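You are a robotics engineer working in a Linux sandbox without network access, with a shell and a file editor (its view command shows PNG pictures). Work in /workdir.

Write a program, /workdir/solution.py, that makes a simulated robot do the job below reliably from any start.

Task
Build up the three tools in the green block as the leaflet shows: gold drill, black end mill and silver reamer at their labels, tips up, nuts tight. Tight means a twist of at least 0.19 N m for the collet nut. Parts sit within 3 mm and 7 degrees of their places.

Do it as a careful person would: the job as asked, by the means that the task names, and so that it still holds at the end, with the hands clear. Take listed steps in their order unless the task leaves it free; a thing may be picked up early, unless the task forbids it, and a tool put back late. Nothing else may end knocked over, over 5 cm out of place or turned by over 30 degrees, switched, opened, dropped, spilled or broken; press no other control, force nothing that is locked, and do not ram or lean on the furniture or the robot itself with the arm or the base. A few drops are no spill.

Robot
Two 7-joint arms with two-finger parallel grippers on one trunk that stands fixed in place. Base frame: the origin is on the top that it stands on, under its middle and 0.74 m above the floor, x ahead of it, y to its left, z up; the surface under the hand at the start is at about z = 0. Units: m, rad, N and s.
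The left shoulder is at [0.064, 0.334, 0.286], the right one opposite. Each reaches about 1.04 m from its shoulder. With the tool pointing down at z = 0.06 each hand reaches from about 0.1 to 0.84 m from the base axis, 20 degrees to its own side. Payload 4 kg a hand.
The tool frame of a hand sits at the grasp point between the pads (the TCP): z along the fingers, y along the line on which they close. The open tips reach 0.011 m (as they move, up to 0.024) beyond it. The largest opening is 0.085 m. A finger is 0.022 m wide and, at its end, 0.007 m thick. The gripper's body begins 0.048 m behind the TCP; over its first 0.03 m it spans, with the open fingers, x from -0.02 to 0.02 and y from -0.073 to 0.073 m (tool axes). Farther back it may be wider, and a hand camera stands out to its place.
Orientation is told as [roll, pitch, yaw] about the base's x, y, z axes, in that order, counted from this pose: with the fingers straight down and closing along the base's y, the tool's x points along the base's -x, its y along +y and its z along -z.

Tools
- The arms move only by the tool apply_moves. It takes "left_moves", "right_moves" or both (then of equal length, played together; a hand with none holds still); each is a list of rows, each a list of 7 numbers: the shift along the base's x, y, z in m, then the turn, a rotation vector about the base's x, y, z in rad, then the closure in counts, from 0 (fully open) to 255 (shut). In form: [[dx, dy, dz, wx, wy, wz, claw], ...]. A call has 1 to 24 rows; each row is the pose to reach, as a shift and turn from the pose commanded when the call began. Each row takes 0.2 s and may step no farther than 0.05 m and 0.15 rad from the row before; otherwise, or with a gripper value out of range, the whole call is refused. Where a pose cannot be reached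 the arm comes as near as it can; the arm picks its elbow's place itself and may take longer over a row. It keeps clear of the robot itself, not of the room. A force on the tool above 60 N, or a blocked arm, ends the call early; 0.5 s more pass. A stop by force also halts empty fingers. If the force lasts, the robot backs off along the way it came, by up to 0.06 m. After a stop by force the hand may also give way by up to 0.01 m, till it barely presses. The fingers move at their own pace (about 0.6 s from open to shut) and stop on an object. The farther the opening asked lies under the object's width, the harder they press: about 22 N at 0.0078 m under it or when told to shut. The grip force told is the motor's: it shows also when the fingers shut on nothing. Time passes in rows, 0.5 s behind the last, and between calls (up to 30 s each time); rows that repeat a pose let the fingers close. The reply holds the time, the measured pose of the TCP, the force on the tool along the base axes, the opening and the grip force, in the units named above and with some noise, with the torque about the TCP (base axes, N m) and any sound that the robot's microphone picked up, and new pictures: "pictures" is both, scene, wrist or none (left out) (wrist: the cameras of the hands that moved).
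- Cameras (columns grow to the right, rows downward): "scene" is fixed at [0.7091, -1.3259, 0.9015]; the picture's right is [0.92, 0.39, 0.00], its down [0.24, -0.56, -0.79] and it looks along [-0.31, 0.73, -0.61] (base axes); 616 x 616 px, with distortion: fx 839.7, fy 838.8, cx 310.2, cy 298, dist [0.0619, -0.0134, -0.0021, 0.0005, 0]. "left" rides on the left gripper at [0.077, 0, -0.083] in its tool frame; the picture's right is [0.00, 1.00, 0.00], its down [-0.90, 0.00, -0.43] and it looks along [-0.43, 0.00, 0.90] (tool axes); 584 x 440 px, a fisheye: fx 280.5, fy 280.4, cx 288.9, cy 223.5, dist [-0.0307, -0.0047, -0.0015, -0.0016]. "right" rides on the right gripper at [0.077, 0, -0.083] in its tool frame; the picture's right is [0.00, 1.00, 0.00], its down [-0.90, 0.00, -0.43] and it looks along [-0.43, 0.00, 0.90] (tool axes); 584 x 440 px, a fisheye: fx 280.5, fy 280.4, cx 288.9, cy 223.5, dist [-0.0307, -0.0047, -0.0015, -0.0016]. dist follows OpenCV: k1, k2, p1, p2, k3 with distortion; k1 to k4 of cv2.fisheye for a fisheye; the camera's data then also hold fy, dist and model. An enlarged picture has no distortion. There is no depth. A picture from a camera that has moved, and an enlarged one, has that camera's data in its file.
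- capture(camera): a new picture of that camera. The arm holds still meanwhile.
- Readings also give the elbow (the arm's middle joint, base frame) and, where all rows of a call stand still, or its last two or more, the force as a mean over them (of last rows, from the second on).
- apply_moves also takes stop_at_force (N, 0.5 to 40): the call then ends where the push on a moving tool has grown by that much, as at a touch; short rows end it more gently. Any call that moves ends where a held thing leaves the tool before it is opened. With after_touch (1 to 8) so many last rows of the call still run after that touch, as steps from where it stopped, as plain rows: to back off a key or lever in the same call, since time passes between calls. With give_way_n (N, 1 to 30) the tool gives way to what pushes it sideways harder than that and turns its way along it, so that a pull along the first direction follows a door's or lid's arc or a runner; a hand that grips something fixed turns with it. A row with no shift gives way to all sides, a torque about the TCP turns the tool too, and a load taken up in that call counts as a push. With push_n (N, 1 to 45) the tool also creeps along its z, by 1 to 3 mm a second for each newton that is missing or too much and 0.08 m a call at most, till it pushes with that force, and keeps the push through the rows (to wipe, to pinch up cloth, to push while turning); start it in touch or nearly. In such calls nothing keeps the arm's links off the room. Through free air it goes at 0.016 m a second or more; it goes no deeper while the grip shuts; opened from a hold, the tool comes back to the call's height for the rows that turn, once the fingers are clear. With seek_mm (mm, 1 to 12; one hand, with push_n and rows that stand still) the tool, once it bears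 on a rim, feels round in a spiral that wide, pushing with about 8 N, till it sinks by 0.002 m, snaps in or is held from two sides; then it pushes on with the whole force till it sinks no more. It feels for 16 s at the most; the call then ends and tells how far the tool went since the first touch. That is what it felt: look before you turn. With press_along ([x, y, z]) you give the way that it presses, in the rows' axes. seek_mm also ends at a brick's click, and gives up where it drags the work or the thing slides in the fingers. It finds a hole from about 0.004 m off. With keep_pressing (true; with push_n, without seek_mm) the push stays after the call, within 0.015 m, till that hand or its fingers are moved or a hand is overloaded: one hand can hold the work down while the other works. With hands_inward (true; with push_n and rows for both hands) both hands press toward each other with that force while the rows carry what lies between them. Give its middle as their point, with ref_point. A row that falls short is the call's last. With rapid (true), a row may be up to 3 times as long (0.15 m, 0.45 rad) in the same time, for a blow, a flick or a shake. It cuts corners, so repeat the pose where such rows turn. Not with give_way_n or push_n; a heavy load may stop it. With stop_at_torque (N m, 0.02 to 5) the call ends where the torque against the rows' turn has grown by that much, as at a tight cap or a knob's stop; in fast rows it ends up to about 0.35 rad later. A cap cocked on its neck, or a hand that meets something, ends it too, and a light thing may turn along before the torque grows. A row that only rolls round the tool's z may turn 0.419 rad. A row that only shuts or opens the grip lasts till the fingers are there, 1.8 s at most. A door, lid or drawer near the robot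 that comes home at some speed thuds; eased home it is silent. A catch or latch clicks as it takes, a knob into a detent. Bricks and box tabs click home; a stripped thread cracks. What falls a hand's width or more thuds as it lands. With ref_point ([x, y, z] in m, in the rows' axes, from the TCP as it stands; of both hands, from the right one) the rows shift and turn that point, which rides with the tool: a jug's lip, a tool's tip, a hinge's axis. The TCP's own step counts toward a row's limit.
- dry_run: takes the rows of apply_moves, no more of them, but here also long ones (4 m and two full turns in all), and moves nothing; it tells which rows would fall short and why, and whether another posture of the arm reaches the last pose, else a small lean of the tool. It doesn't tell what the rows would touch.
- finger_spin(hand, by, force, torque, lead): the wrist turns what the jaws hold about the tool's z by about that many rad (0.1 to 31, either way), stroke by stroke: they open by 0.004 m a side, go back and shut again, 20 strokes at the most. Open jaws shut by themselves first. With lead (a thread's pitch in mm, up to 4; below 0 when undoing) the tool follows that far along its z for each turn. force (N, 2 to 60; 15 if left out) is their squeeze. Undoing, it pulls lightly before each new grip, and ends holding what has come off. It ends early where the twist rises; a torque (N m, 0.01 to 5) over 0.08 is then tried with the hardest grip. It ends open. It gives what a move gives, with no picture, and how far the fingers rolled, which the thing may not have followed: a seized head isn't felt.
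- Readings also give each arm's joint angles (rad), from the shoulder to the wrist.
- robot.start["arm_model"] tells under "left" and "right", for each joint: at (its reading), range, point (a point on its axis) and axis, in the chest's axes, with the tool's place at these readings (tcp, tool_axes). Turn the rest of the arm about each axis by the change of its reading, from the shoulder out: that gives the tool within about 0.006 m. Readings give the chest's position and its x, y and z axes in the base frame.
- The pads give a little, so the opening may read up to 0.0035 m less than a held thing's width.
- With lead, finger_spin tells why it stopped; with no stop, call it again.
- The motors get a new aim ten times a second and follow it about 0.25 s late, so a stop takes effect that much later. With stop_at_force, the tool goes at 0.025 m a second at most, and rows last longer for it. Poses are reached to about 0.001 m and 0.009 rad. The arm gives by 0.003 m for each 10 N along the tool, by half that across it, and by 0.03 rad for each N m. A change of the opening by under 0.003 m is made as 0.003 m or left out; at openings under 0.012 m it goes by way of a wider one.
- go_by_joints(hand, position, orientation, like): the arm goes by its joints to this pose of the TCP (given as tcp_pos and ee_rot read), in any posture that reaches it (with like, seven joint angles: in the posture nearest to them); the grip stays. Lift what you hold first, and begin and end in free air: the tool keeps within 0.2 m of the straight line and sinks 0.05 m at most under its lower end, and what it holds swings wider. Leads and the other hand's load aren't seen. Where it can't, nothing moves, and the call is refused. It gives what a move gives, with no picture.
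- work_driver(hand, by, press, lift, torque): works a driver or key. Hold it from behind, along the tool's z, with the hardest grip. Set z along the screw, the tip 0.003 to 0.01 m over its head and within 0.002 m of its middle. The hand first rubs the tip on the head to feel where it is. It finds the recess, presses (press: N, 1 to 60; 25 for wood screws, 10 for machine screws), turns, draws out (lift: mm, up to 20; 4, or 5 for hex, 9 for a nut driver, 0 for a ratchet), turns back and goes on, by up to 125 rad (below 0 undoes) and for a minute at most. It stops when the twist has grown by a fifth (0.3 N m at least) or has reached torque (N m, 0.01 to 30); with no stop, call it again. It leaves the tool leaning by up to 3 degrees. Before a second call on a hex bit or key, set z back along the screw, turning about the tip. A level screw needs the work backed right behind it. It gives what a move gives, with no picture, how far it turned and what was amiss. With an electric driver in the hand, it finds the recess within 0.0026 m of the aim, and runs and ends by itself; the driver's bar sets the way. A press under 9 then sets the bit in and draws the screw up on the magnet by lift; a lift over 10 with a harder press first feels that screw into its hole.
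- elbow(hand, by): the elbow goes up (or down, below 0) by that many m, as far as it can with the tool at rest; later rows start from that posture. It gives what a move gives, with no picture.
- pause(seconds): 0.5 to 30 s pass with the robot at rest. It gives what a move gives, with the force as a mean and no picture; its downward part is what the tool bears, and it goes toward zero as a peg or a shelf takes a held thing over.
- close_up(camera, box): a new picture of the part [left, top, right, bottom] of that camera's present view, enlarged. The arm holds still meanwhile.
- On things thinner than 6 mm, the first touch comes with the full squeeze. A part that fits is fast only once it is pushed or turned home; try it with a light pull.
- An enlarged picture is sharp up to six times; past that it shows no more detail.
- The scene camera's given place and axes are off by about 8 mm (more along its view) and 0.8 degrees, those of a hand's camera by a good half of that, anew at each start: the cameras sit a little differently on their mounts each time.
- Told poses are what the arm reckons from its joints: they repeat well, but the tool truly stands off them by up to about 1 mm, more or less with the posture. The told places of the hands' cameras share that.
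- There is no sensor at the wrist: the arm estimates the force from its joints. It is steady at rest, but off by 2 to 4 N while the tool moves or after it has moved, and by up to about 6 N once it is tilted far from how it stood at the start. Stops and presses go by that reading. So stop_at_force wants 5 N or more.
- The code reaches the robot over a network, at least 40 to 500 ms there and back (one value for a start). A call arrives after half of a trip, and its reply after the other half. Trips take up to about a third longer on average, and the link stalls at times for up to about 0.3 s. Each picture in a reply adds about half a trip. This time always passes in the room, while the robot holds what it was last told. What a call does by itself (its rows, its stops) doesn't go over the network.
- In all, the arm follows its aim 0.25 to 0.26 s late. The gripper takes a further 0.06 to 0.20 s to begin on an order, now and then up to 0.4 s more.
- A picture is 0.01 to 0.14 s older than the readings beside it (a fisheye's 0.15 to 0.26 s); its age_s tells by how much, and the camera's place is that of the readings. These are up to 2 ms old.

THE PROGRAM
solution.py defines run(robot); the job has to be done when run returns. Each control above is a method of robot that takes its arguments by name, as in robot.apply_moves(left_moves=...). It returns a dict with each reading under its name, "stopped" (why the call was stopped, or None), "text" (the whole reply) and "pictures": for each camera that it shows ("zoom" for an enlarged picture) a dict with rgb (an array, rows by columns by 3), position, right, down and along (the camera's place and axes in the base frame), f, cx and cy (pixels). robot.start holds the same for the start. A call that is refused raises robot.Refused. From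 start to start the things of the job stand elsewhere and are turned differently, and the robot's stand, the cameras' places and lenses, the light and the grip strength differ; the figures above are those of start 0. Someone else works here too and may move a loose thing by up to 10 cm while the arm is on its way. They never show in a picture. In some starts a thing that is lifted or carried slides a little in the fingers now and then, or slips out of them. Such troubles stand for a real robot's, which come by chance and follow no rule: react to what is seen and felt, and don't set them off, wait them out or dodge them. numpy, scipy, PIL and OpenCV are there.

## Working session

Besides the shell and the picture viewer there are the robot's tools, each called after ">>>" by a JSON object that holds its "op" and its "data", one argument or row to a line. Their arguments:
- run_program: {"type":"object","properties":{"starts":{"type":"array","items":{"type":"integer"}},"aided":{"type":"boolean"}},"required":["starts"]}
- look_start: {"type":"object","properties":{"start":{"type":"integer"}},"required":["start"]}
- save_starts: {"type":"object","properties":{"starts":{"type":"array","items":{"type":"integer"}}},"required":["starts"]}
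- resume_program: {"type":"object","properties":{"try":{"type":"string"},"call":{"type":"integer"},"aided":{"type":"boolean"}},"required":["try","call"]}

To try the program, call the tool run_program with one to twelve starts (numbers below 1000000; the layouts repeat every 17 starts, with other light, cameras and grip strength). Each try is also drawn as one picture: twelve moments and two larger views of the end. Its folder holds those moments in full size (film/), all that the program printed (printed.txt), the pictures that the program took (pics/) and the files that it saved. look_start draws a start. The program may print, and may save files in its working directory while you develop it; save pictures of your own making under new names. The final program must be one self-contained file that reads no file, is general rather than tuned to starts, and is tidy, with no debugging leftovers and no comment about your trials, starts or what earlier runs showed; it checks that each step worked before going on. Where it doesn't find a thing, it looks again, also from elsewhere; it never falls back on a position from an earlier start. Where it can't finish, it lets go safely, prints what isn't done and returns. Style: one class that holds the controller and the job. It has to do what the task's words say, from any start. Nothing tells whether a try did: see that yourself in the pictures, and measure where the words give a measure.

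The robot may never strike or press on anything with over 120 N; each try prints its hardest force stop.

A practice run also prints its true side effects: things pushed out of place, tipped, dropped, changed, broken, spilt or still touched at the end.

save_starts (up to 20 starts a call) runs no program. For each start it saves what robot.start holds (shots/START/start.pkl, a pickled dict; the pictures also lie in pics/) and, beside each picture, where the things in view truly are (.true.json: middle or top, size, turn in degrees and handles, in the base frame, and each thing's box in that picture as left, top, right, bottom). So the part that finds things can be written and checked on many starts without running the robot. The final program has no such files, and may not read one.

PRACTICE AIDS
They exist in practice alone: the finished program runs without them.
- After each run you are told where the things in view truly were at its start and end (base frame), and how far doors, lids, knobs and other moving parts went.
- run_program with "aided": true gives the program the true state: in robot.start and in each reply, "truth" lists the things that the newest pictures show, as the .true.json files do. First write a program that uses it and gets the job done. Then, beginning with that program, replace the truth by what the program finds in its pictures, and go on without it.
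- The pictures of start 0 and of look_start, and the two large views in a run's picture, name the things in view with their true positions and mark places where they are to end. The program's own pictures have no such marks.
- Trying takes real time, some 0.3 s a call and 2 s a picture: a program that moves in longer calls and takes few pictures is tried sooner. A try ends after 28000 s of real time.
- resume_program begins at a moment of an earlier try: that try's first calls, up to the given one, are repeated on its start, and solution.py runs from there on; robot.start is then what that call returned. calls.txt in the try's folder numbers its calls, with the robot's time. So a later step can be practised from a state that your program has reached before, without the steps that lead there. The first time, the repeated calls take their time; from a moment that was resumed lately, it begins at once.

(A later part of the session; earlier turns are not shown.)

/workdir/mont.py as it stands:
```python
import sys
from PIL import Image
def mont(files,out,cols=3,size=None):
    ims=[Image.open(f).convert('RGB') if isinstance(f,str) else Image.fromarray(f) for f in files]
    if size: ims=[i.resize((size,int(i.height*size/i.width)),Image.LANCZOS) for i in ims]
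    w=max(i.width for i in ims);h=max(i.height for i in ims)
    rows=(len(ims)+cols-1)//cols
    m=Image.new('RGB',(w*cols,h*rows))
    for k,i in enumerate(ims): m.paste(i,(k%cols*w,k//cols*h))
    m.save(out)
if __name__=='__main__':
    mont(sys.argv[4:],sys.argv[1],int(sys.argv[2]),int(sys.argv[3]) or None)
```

View /tmp/a.png

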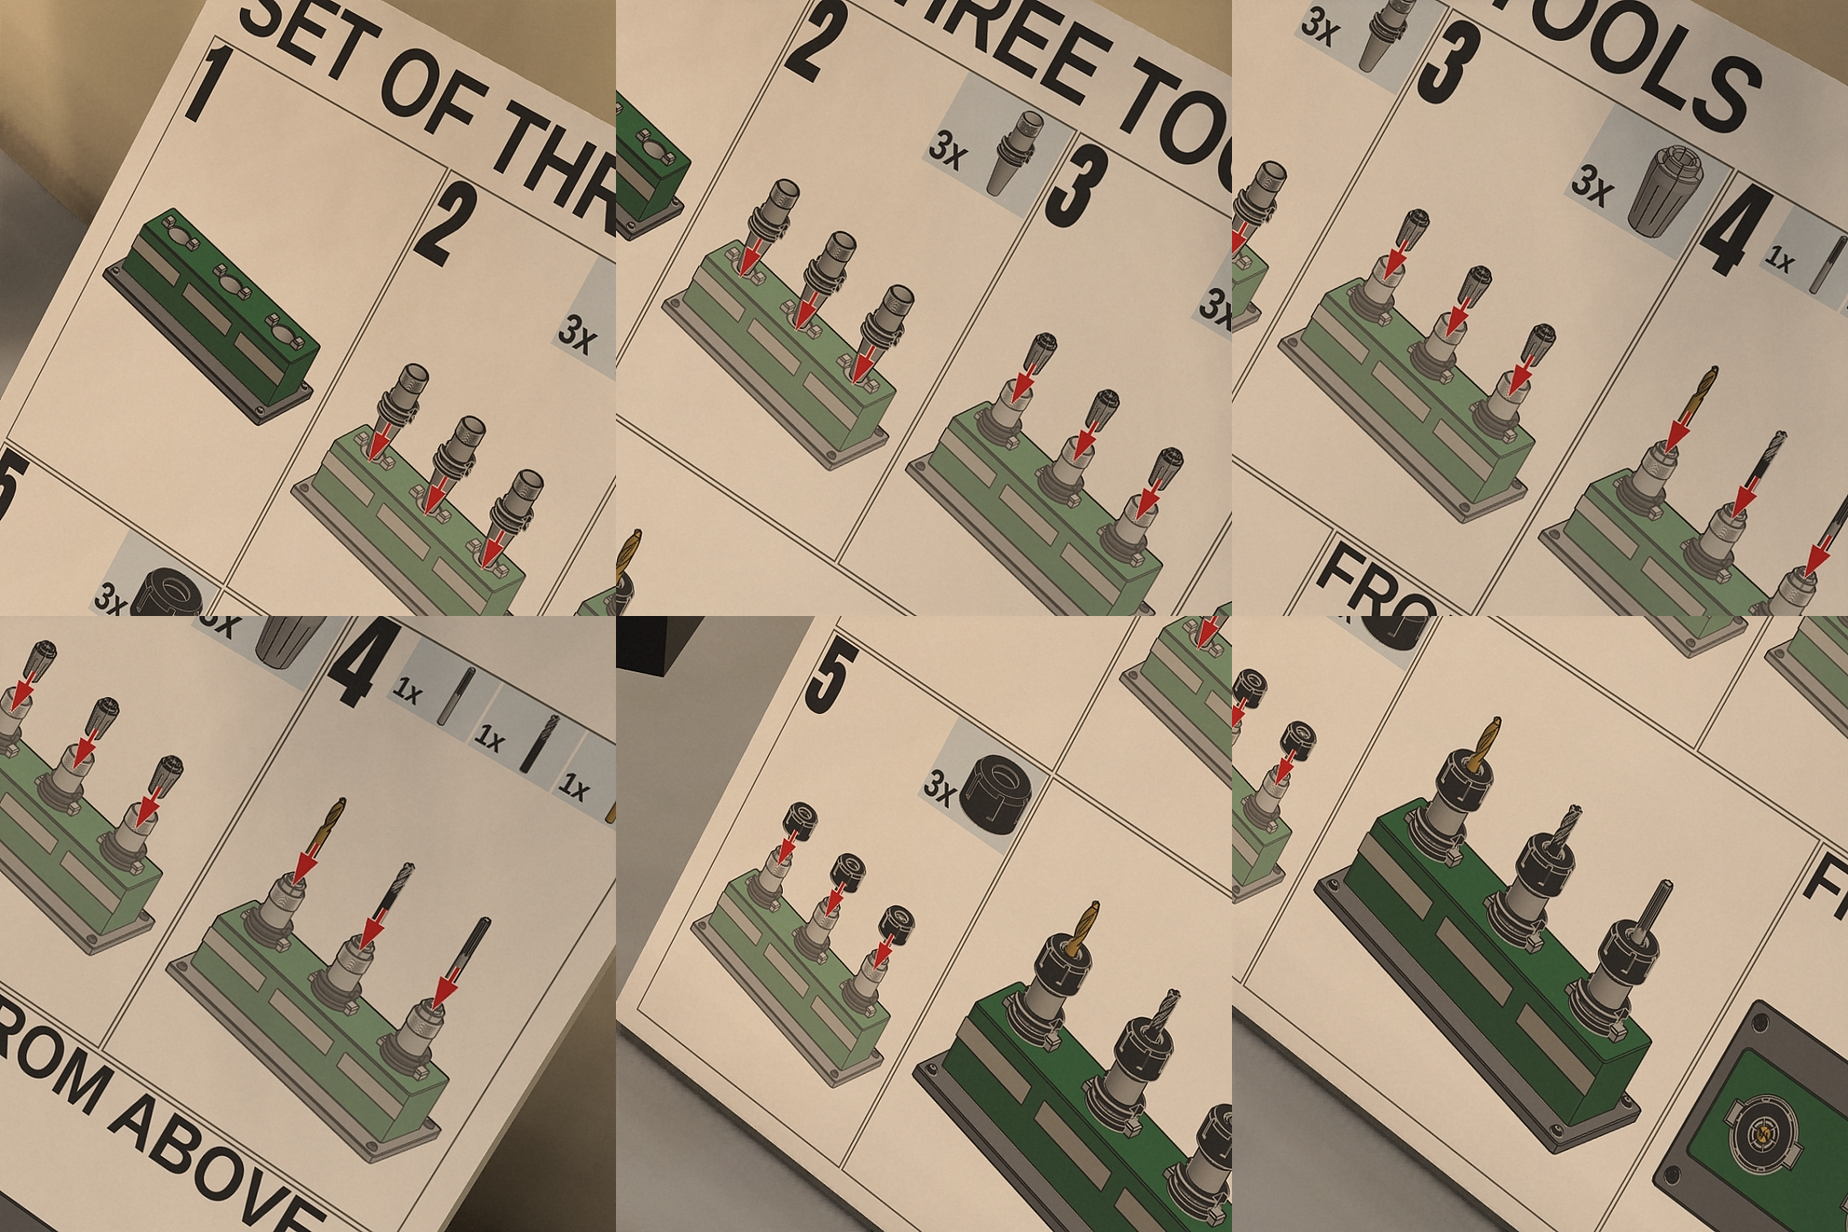

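View /tmp/b.png

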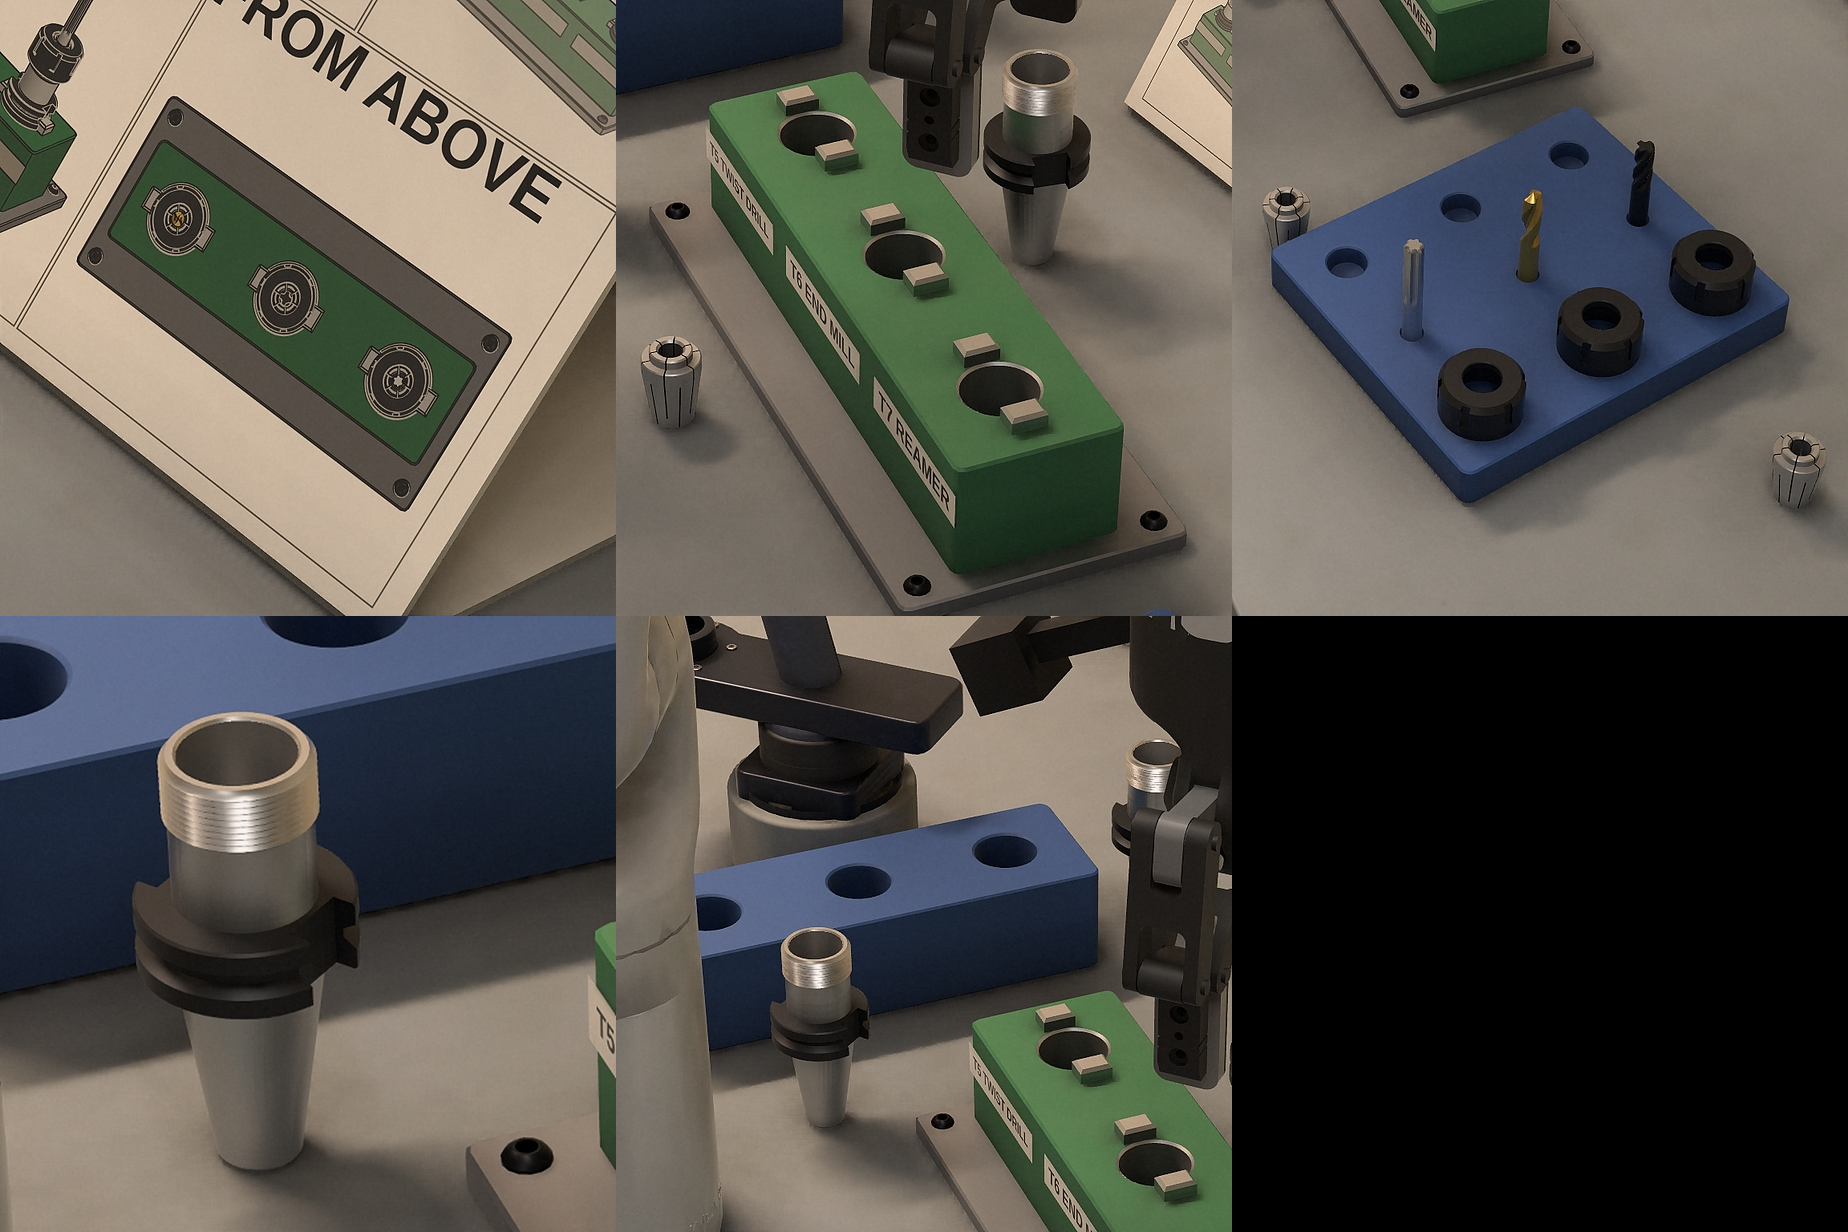

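```bash
cd /workdir; ls shots/0 shots/0/pics; cat shots/0/pics/000_scene.true.json | head -c 1500; python3 - <<'E'
import pickle,json
from mont import mont
S=[pickle.load(open(f'shots/{i}/start.pkl','rb')) for i in range(17)]
mont([s['pictures']['scene']['rgb'] for s in S[:9]],'/tmp/a.png',3)
mont([s['pictures']['scene']['rgb'] for s in S[9:]],'/tmp/b.png',3)
for i,s in enumerate(S):
    T={}
    for c in ['scene','left','right']:
        t=json.load(open(f'shots/{i}/pics/000_{c}.true.json'))
        if isinstance(t,dict): t=t.get('things',t)
        for o in t: T[(o['name'],tuple(o['centre']))]=o
    print('---',i,'L',s['left_tcp_pos'],s['left_ee_rot'],'R',s['right_tcp_pos'],s['right_ee_rot'],'chest',s['chest position'],'cam',s['pictures']['scene']['position'],s['pictures']['scene']['f'],s['pictures']['scene']['rgb'].shape)
    print('; '.join(f"{k[0]} {list(k[1])} {o['yaw']:.0f}"+(f" tilt{o['tilt']}" if o['tilt'] else '') for k,o in sorted(T.items())))
E
```

```text
shots/0:
pics
start.pkl

shots/0/pics:
000_left.json
000_left.png
000_left.true.json
000_right.json
000_right.png
000_right.true.json
000_scene.json
000_scene.png
000_scene.true.json
{"time_s": 0.0, "things": [{"name": "collet chuck", "centre": [0.187, 0.009, 0.049], "size": [0.043, 0.046, 0.098], "yaw": -23.0, "tilt": 0, "foot_top_z": [0.0, 0.098], "box": [318, 162, 337, 193]}, {"name": "collet", "centre": [0.22, -0.332, 0.018], "size": [0.025, 0.025, 0.035], "yaw": 100.0, "tilt": 0, "foot_top_z": [0.0, 0.035], "box": [265, 292, 281, 315]}, {"name": "twist drill", "centre": [0.469, -0.522, 0.044], "size": [0.01, 0.01, 0.076], "yaw": -34.0, "tilt": 0, "foot_top_z": [0.006, 0.082], "box": [371, 387, 381, 420]}, {"name": "collet chuck", "centre": [0.318, -0.168, 0.049], "size": [0.043, 0.046, 0.098], "yaw":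 -52.0, "tilt": 0, "foot_top_z": [0.0, 0.098], "box": [349, 222, 376, 275]}, {"name": "collet", "centre": [0.626, -0.586, 0.018], "size": [0.025, 0.025, 0.035], "yaw": 29.0, "tilt": 0, "foot_top_z": [0.0, 0.035], "box": [463, 475, 483, 502]}, {"name": "end mill", "centre": [0.508, -0.462, 0.041], "size": [0.01, 0.01, 0.07], "yaw": -34.0, "tilt": 0, "foot_top_z": [0.006, 0.076], "box": [411, 370, 420, 401]}, {"name": "collet chuck", "centre": [0.108, -0.218, 0.049], "size": [0.043, 0.046, 0.098], "yaw": -8.0, "tilt": 0, "foot_top_z": [0.0, 0.098], "box": [230, 211, 256, 263]}, {"name": "collet", "centre": [0.337, -0.529, 0.018], "size": [0.025, 0.025, 0.035], "yaw": -154.0, "tilt": 0, "foot_top_z": [0.0, 0.035], "box": [280, 386, 298, 409]}, {"name": "reamer", "centre": [0.429, -0.582, 0.046], "size": [0.01, 0.01, 0.08], "yaw": -34.0, "tilt": 0, "foot_top_--- 0 L [0.4577, -0.0449, 0.3747] [-0.002, 0.002, 0.0] R [0.4128, -0.4921, 0.3221] [0.0, 0.0, 0.0] chest [-0.0, -0.0001, 0.2858] cam [ 0.7091 -1.3259  0.9015] 839.7 (616, 616, 3)
collet [0.22, -0.332, 0.018] 100; collet [0.337, -0.529, 0.018] -154; collet [0.626, -0.586, 0.018] 29; collet chuck [0.108, -0.218, 0.049] -8; collet chuck [0.187, 0.009, 0.049] -23; collet chuck [0.318, -0.168, 0.049] -52; collet nut [0.477, -0.614, 0.035] -34; collet nut [0.517, -0.554, 0.035] -34; collet nut [0.557, -0.494, 0.035] -34; collet stand [0.469, -0.522, 0.012] -34; end mill [0.508, -0.462, 0.041] -34; leaflet [0.547, -0.086, 0.133] -35; reamer [0.429, -0.582, 0.046] -34; twist drill [0.469, -0.522, 0.044] -34
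--- 1 L [0.452, -0.086, 0.3005] [0.002, -0.002, 0.0] R [0.4559, -0.5378, 0.3343] [-0.002, 0.0, 0.0] chest [0.0, 0.0001, 0.2857] cam [ 0.2891 -1.0887  0.7188] 712.9 (616, 616, 3)
collet [0.221, -0.342, 0.018] 58; collet [0.25, -0.426, 0.018] 170; collet [0.293, -0.154, 0.018] 32; collet chuck [0.15, -0.195, 0.049] 25; collet chuck [0.238, -0.038, 0.049] -105; collet chuck [0.379, -0.169, 0.049] -19; collet nut [0.381, -0.622, 0.035] -74; collet nut [0.45, -0.602, 0.035] -74; collet nut [0.519, -0.582, 0.035] -74; collet stand [0.434, -0.547, 0.012] -74; end mill [0.503, -0.527, 0.041] -74; leaflet [0.531, -0.078, 0.133] -48; reamer [0.365, -0.567, 0.046] -74; twist drill [0.434, -0.547, 0.044] -74
--- 2 L [0.5356, -0.0933, 0.2755] [-0.002, -0.002, 0.0] R [0.4326, -0.6286, 0.266] [0.002, 0.0, 0.0] chest [0.0, -0.0, 0.2859] cam [-0.7561 -0.5821  1.3357] 839.7 (616, 616, 3)
collet [0.367, -0.579, 0.018] 126; collet [0.378, -0.224, 0.018] -83; collet [0.498, -0.707, 0.018] -64; collet chuck [0.125, -0.266, 0.049] 144; collet chuck [0.236, -0.396, 0.049] -126; collet chuck [0.251, -0.12, 0.049] -44; collet nut [0.61, -0.619, 0.035] -25; collet nut [0.64, -0.553, 0.035] -25; collet nut [0.67, -0.488, 0.035] -25; collet stand [0.588, -0.529, 0.012] -25; end mill [0.618, -0.464, 0.041] -25; leaflet [0.569, -0.112, 0.133] -38; reamer [0.557, -0.594, 0.046] -25; twist drill [0.588, -0.529, 0.044] -25
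--- 3 L [0.4529, 0.579, 0.3102] [0.0, 0.0, 0.0] R [0.3692, 0.0726, 0.3375] [0.002, -0.001, -0.002] chest [-0.0001, -0.0, 0.2858] cam [-0.4095 -0.0177  0.6354] 525.4 (616, 616, 3)
blue holder stand [0.467, 0.495, 0.028] -135; collet [0.181, 0.33, 0.018] -148; collet [0.197, 0.427, 0.018] 80; collet [0.406, 0.184, 0.018] 175; collet chuck [0.235, 0.366, 0.049] -27; collet chuck [0.247, 0.516, 0.049] -34; collet chuck [0.449, 0.241, 0.049] -77; collet nut [0.002, 0.126, 0.035] -133; collet nut [0.055, 0.077, 0.035] -133; collet nut [0.108, 0.028, 0.035] -133; collet stand [0.094, 0.119, 0.012] -133; end mill [0.147, 0.071, 0.041] -133; leaflet [0.494, 0.007, 0.133] -140; reamer [0.042, 0.168, 0.046] -133; twist drill [0.094, 0.119, 0.044] -133
--- 4 L [0.4515, -0.0875, 0.3146] [0.0, 0.0, -0.002] R [0.4886, -0.5958, 0.2781] [-0.002, 0.002, -0.002] chest [0.0001, -0.0, 0.2858] cam [-0.8654 -0.4189  1.4239] 839.7 (616, 616, 3)
collet [0.174, -0.376, 0.018] 162; collet [0.223, -0.446, 0.018] -11; collet [0.545, -0.407, 0.018] -83; collet chuck [0.146, -0.354, 0.023] -45 tilt90; collet chuck [0.187, -0.111, 0.049] -152; collet chuck [0.366, -0.252, 0.049] 147; collet nut [0.398, -0.678, 0.035] -49; collet nut [0.452, -0.63, 0.035] -49; collet nut [0.506, -0.583, 0.035] -49; collet stand [0.414, -0.587, 0.012] -49; end mill [0.468, -0.539, 0.041] -49; leaflet [0.399, -0.008, 0.133] -37; reamer [0.36, -0.635, 0.046] -49; twist drill [0.414, -0.587, 0.044] -49
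--- 5 L [0.4559, -0.0582, 0.3743] [0.0, 0.0, 0.0] R [0.4496, -0.6032, 0.2795] [0.0, 0.0, 0.0] chest [-0.0001, -0.0001, 0.286] cam [ 0.2768 -1.7905  1.0168] 839.7 (616, 616, 3)
collet [0.32, -0.157, 0.011] 175 tilt82; collet [0.335, -0.384, 0.026] -20; collet [0.41, -0.232, 0.018] 123; collet chuck [0.195, -0.097, 0.049] 126; collet chuck [0.252, -0.426, 0.049] -8; collet chuck [0.374, -0.178, 0.049] -47; collet nut [0.497, -0.548, 0.035] -62; collet nut [0.561, -0.514, 0.035] -62; collet nut [0.625, -0.481, 0.035] -62; collet stand [0.534, -0.463, 0.012] -62; end mill [0.598, -0.429, 0.041] -62; leaflet [0.439, 0.003, 0.133] -47; reamer [0.47, -0.497, 0.046] -62; twist drill [0.534, -0.463, 0.044] -62
--- 6 L [0.4597, -0.0043, 0.3745] [0.0, 0.0, 0.0] R [0.4212, -0.6232, 0.3285] [0.0, 0.0, 0.0] chest [0.0001, -0.0002, 0.2858] cam [ 0.2232 -1.0571  1.1991] 815.2 (616, 616, 3)
collet [0.233, -0.346, 0.018] 28; collet [0.418, -0.657, 0.018] 155; collet [0.429, -0.359, 0.018] 69; collet chuck [0.112, 0.04, 0.049] 134; collet chuck [0.156, -0.362, 0.049] 4; collet chuck [0.236, -0.067, 0.049] 59; collet nut [0.577, -0.563, 0.035] -32; collet nut [0.615, -0.503, 0.035] -32; collet nut [0.654, -0.442, 0.035] -32; collet stand [0.566, -0.472, 0.012] -32; end mill [0.605, -0.411, 0.041] -32; leaflet [0.451, -0.065, 0.133] -49; reamer [0.528, -0.532, 0.046] -32; twist drill [0.566, -0.472, 0.044] -32
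--- 7 L [0.4291, 0.5434, 0.3103] [0.0, 0.0, 0.002] R [0.3765, 0.019, 0.317] [0.0, -0.002, 0.0] chest [-0.0002, 0.0, 0.2858] cam [-0.4642  0.0543  1.1873] 781.1 (616, 616, 3)
blue holder stand [0.466, 0.495, 0.028] -135; collet [-0.103, 0.163, 0.018] 155; collet [0.173, 0.042, 0.018] -145; collet [0.183, -0.015, 0.018] -28; collet chuck [0.216, 0.348, 0.049] 157; collet chuck [0.252, 0.427, 0.049] 12; collet chuck [0.588, 0.358, 0.049] -116; collet nut [0.006, 0.145, 0.035] -139; collet nut [0.053, 0.091, 0.035] -139; collet nut [0.101, 0.037, 0.035] -139; collet stand [0.097, 0.129, 0.012] -139; end mill [0.144, 0.075, 0.041] -139; leaflet [0.457, 0.035, 0.133] -136; reamer [0.049, 0.183, 0.046] -139; twist drill [0.097, 0.129, 0.044] -139
--- 8 L [0.4555, -0.0618, 0.3748] [0.002, 0.0, -0.003] R [0.4641, -0.5808, 0.3201] [-0.002, -0.004, 0.003] chest [-0.0, 0.0, 0.286] cam [ 0.328  -1.1725  0.6348] 686.0 (616, 616, 3)
collet [0.324, -0.161, 0.018] 112; collet [0.591, -0.573, 0.018] 30; collet [0.619, -0.446, 0.018] 71; collet chuck [0.204, -0.335, 0.049] 47; collet chuck [0.258, -0.118, 0.049] -40; collet chuck [0.406, -0.229, 0.049] 160; collet nut [0.417, -0.633, 0.035] -39; collet nut [0.462, -0.577, 0.035] -39; collet nut [0.507, -0.521, 0.035] -39; collet stand [0.417, -0.54, 0.012] -39; end mill [0.462, -0.484, 0.041] -39; leaflet [0.53, -0.069, 0.133] -45; reamer [0.372, -0.596, 0.046] -39; twist drill [0.417, -0.54, 0.044] -39
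--- 9 L [0.4601, -0.0154, 0.3744] [-0.002, 0.002, 0.002] R [0.4071, -0.5113, 0.2913] [0.002, -0.003, -0.001] chest [-0.0001, 0.0002, 0.2858] cam [-0.3137  0.0151  0.6915] 512.4 (616, 616, 3)
collet [0.24, -0.327, 0.018] -88; collet [0.36, -0.562, 0.018] 131; collet [0.661, -0.517, 0.018] -113; collet chuck [0.159, -0.327, 0.049] -35; collet chuck [0.242, -0.063, 0.022] 85 tilt73; collet chuck [0.404, -0.21, 0.022] -23 tilt73; collet nut [0.494, -0.504, 0.035] -44; collet nut [0.544, -0.452, 0.035] -44; collet nut [0.593, -0.4, 0.035] -44; collet stand [0.502, -0.412, 0.012] -44; end mill [0.551, -0.36, 0.041] -44; leaflet [0.461, 0.01, 0.133] -50; reamer [0.452, -0.464, 0.046] -44; twist drill [0.502, -0.412, 0.044] -44
--- 10 L [0.4598, -0.0035, 0.3744] [0.0, 0.0, -0.002] R [0.4086, -0.4321, 0.3358] [0.0, 0.0, 0.0] chest [0.0, -0.0001, 0.2858] cam [ 0.219  -1.0928  1.1716] 839.7 (616, 616, 3)
collet [0.274, -0.355, 0.018] -62; collet [0.402, -0.204, 0.018] -26; collet [0.442, -0.677, 0.018] 174; collet chuck [0.111, -0.181, 0.022] -5 tilt73; collet chuck [0.154, -0.308, 0.049] 34; collet chuck [0.326, -0.123, 0.049] -19; collet nut [0.444, -0.546, 0.035] -72; collet nut [0.513, -0.523, 0.035] -72; collet nut [0.581, -0.5, 0.035] -72; collet stand [0.494, -0.468, 0.012] -72; end mill [0.563, -0.445, 0.041] -72; leaflet [0.566, -0.093, 0.133] -53; reamer [0.426, -0.491, 0.046] -72; twist drill [0.494, -0.468, 0.044] -72
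--- 11 L [0.4555, -0.0629, 0.3744] [0.0, 0.0, 0.0] R [0.4066, -0.576, 0.3257] [0.0, 0.0, 0.0] chest [-0.0001, 0.0, 0.2857] cam [ 0.7237 -1.089   0.6219] 677.1 (616, 616, 3)
collet [0.266, -0.344, 0.018] 11; collet [0.377, -0.475, 0.018] -115; collet [0.521, -0.344, 0.018] -88; collet chuck [0.184, -0.364, 0.049] -69; collet chuck [0.282, -0.108, 0.049] -75; collet chuck [0.401, -0.244, 0.049] -117; collet nut [0.567, -0.586, 0.035] -51; collet nut [0.623, -0.54, 0.035] -51; collet nut [0.678, -0.495, 0.035] -51; collet stand [0.586, -0.495, 0.012] -51; end mill [0.642, -0.45, 0.041] -51; leaflet [0.538, -0.05, 0.133] -45; reamer [0.53, -0.541, 0.046] -51; twist drill [0.586, -0.495, 0.044] -51
--- 12 L [0.4567, -0.0533, 0.3747] [0.0, 0.0, 0.0] R [0.3388, -0.5253, 0.3576] [0.0, 0.001, 0.0] chest [0.0001, -0.0001, 0.2856] cam [ 0.5005 -1.0196  0.7854] 724.4 (616, 616, 3)
collet [0.21, -0.434, 0.018] -91; collet [0.283, -0.535, 0.018] 150; collet [0.419, -0.216, 0.018] -133; collet chuck [0.145, -0.275, 0.049] 44; collet chuck [0.165, -0.366, 0.049] 63; collet chuck [0.319, -0.189, 0.049] -165; collet nut [0.533, -0.585, 0.035] -12; collet nut [0.548, -0.515, 0.035] -12; collet nut [0.563, -0.444, 0.035] -12; collet stand [0.491, -0.502, 0.012] -12; end mill [0.506, -0.432, 0.041] -12; leaflet [0.441, -0.025, 0.133] -47; reamer [0.476, -0.573, 0.046] -12; twist drill [0.491, -0.502, 0.044] -12
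--- 13 L [0.3689, -0.0732, 0.3491] [0.0, 0.0, -0.002] R [0.4367, -0.4963, 0.3119] [0.0, -0.002, 0.0] chest [-0.0, 0.0, 0.2859] cam [ 0.3617 -1.1815  0.6286] 600.0 (616, 616, 3)
blue holder stand [0.071, -0.099, 0.028] -45; collet [0.504, -0.357, 0.018] -108; collet [0.526, -0.313, 0.018] -141; collet [0.619, -0.553, 0.018] -34; collet chuck [0.095, -0.24, 0.049] 164; collet chuck [0.282, -0.467, 0.049] -10; collet chuck [0.367, -0.216, 0.049] -106; collet nut [0.468, -0.608, 0.035] -41; collet nut [0.515, -0.553, 0.035] -41; collet nut [0.562, -0.499, 0.035] -41; collet stand [0.471, -0.515, 0.012] -41; end mill [0.518, -0.461, 0.041] -41; leaflet [0.577, -0.112, 0.133] -54; reamer [0.424, -0.57, 0.046] -41; twist drill [0.471, -0.515, 0.044] -41
--- 14 L [0.4556, -0.0632, 0.3726] [-0.002, 0.0, 0.0] R [0.4267, -0.4808, 0.3234] [-0.001, 0.0, 0.0] chest [-0.0001, 0.0001, 0.2857] cam [-0.7152 -0.3225  1.4314] 839.7 (616, 616, 3)
collet [0.239, -0.479, 0.018] -128; collet [0.287, -0.424, 0.018] -88; collet [0.423, -0.256, 0.018] 111; collet chuck [0.178, -0.153, 0.049] -79; collet chuck [0.246, -0.06, 0.049] -137; collet chuck [0.386, -0.183, 0.049] 71; collet nut [0.42, -0.561, 0.035] -44; collet nut [0.47, -0.509, 0.035] -44; collet nut [0.52, -0.458, 0.035] -44; collet stand [0.429, -0.469, 0.012] -44; end mill [0.479, -0.418, 0.041] -44; leaflet [0.468, -0.029, 0.133] -44; reamer [0.379, -0.521, 0.046] -44; twist drill [0.429, -0.469, 0.044] -44
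--- 15 L [0.4567, -0.053, 0.3743] [0.0, 0.0, -0.002] R [0.425, -0.5649, 0.3073] [0.0, 0.0, 0.0] chest [0.0002, 0.0, 0.2859] cam [ 0.9416 -1.3015  0.8474] 839.7 (616, 616, 3)
collet [0.245, -0.499, 0.018] 90; collet [0.488, -0.475, 0.018] 37; collet [0.491, -0.4, 0.018] 28; collet chuck [0.206, -0.351, 0.049] 43; collet chuck [0.292, -0.4, 0.049] -12; collet chuck [0.315, -0.11, 0.049] 168; collet nut [0.521, -0.666, 0.035] -46; collet nut [0.573, -0.616, 0.035] -46; collet nut [0.624, -0.566, 0.035] -46; collet stand [0.532, -0.574, 0.012] -46; end mill [0.584, -0.524, 0.041] -46; leaflet [0.578, -0.123, 0.133] -40; reamer [0.48, -0.624, 0.046] -46; twist drill [0.532, -0.574, 0.044] -46
--- 16 L [0.4412, 0.5104, 0.3337] [0.0, 0.0, 0.002] R [0.3732, 0.0468, 0.323] [0.0, 0.0, 0.002] chest [-0.0002, -0.0001, 0.2857] cam [-1.0915  0.154   1.1584] 839.7 (616, 616, 3)
blue holder stand [0.466, 0.566, 0.028] -135; collet [0.207, 0.528, 0.018] 164; collet [0.316, 0.232, 0.011] 91 tilt82; collet [0.342, 0.283, 0.018] 113; collet chuck [0.192, 0.436, 0.049] -140; collet chuck [0.271, 0.573, 0.049] -11; collet chuck [0.411, 0.5, 0.049] 76; collet nut [0.046, 0.153, 0.035] -141; collet nut [0.091, 0.097, 0.035] -141; collet nut [0.136, 0.04, 0.035] -141; collet stand [0.137, 0.133, 0.012] -141; end mill [0.182, 0.077, 0.041] -141; leaflet [0.483, 0.088, 0.133] -140; reamer [0.092, 0.189, 0.046] -141; twist drill [0.137, 0.133, 0.044] -141
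```

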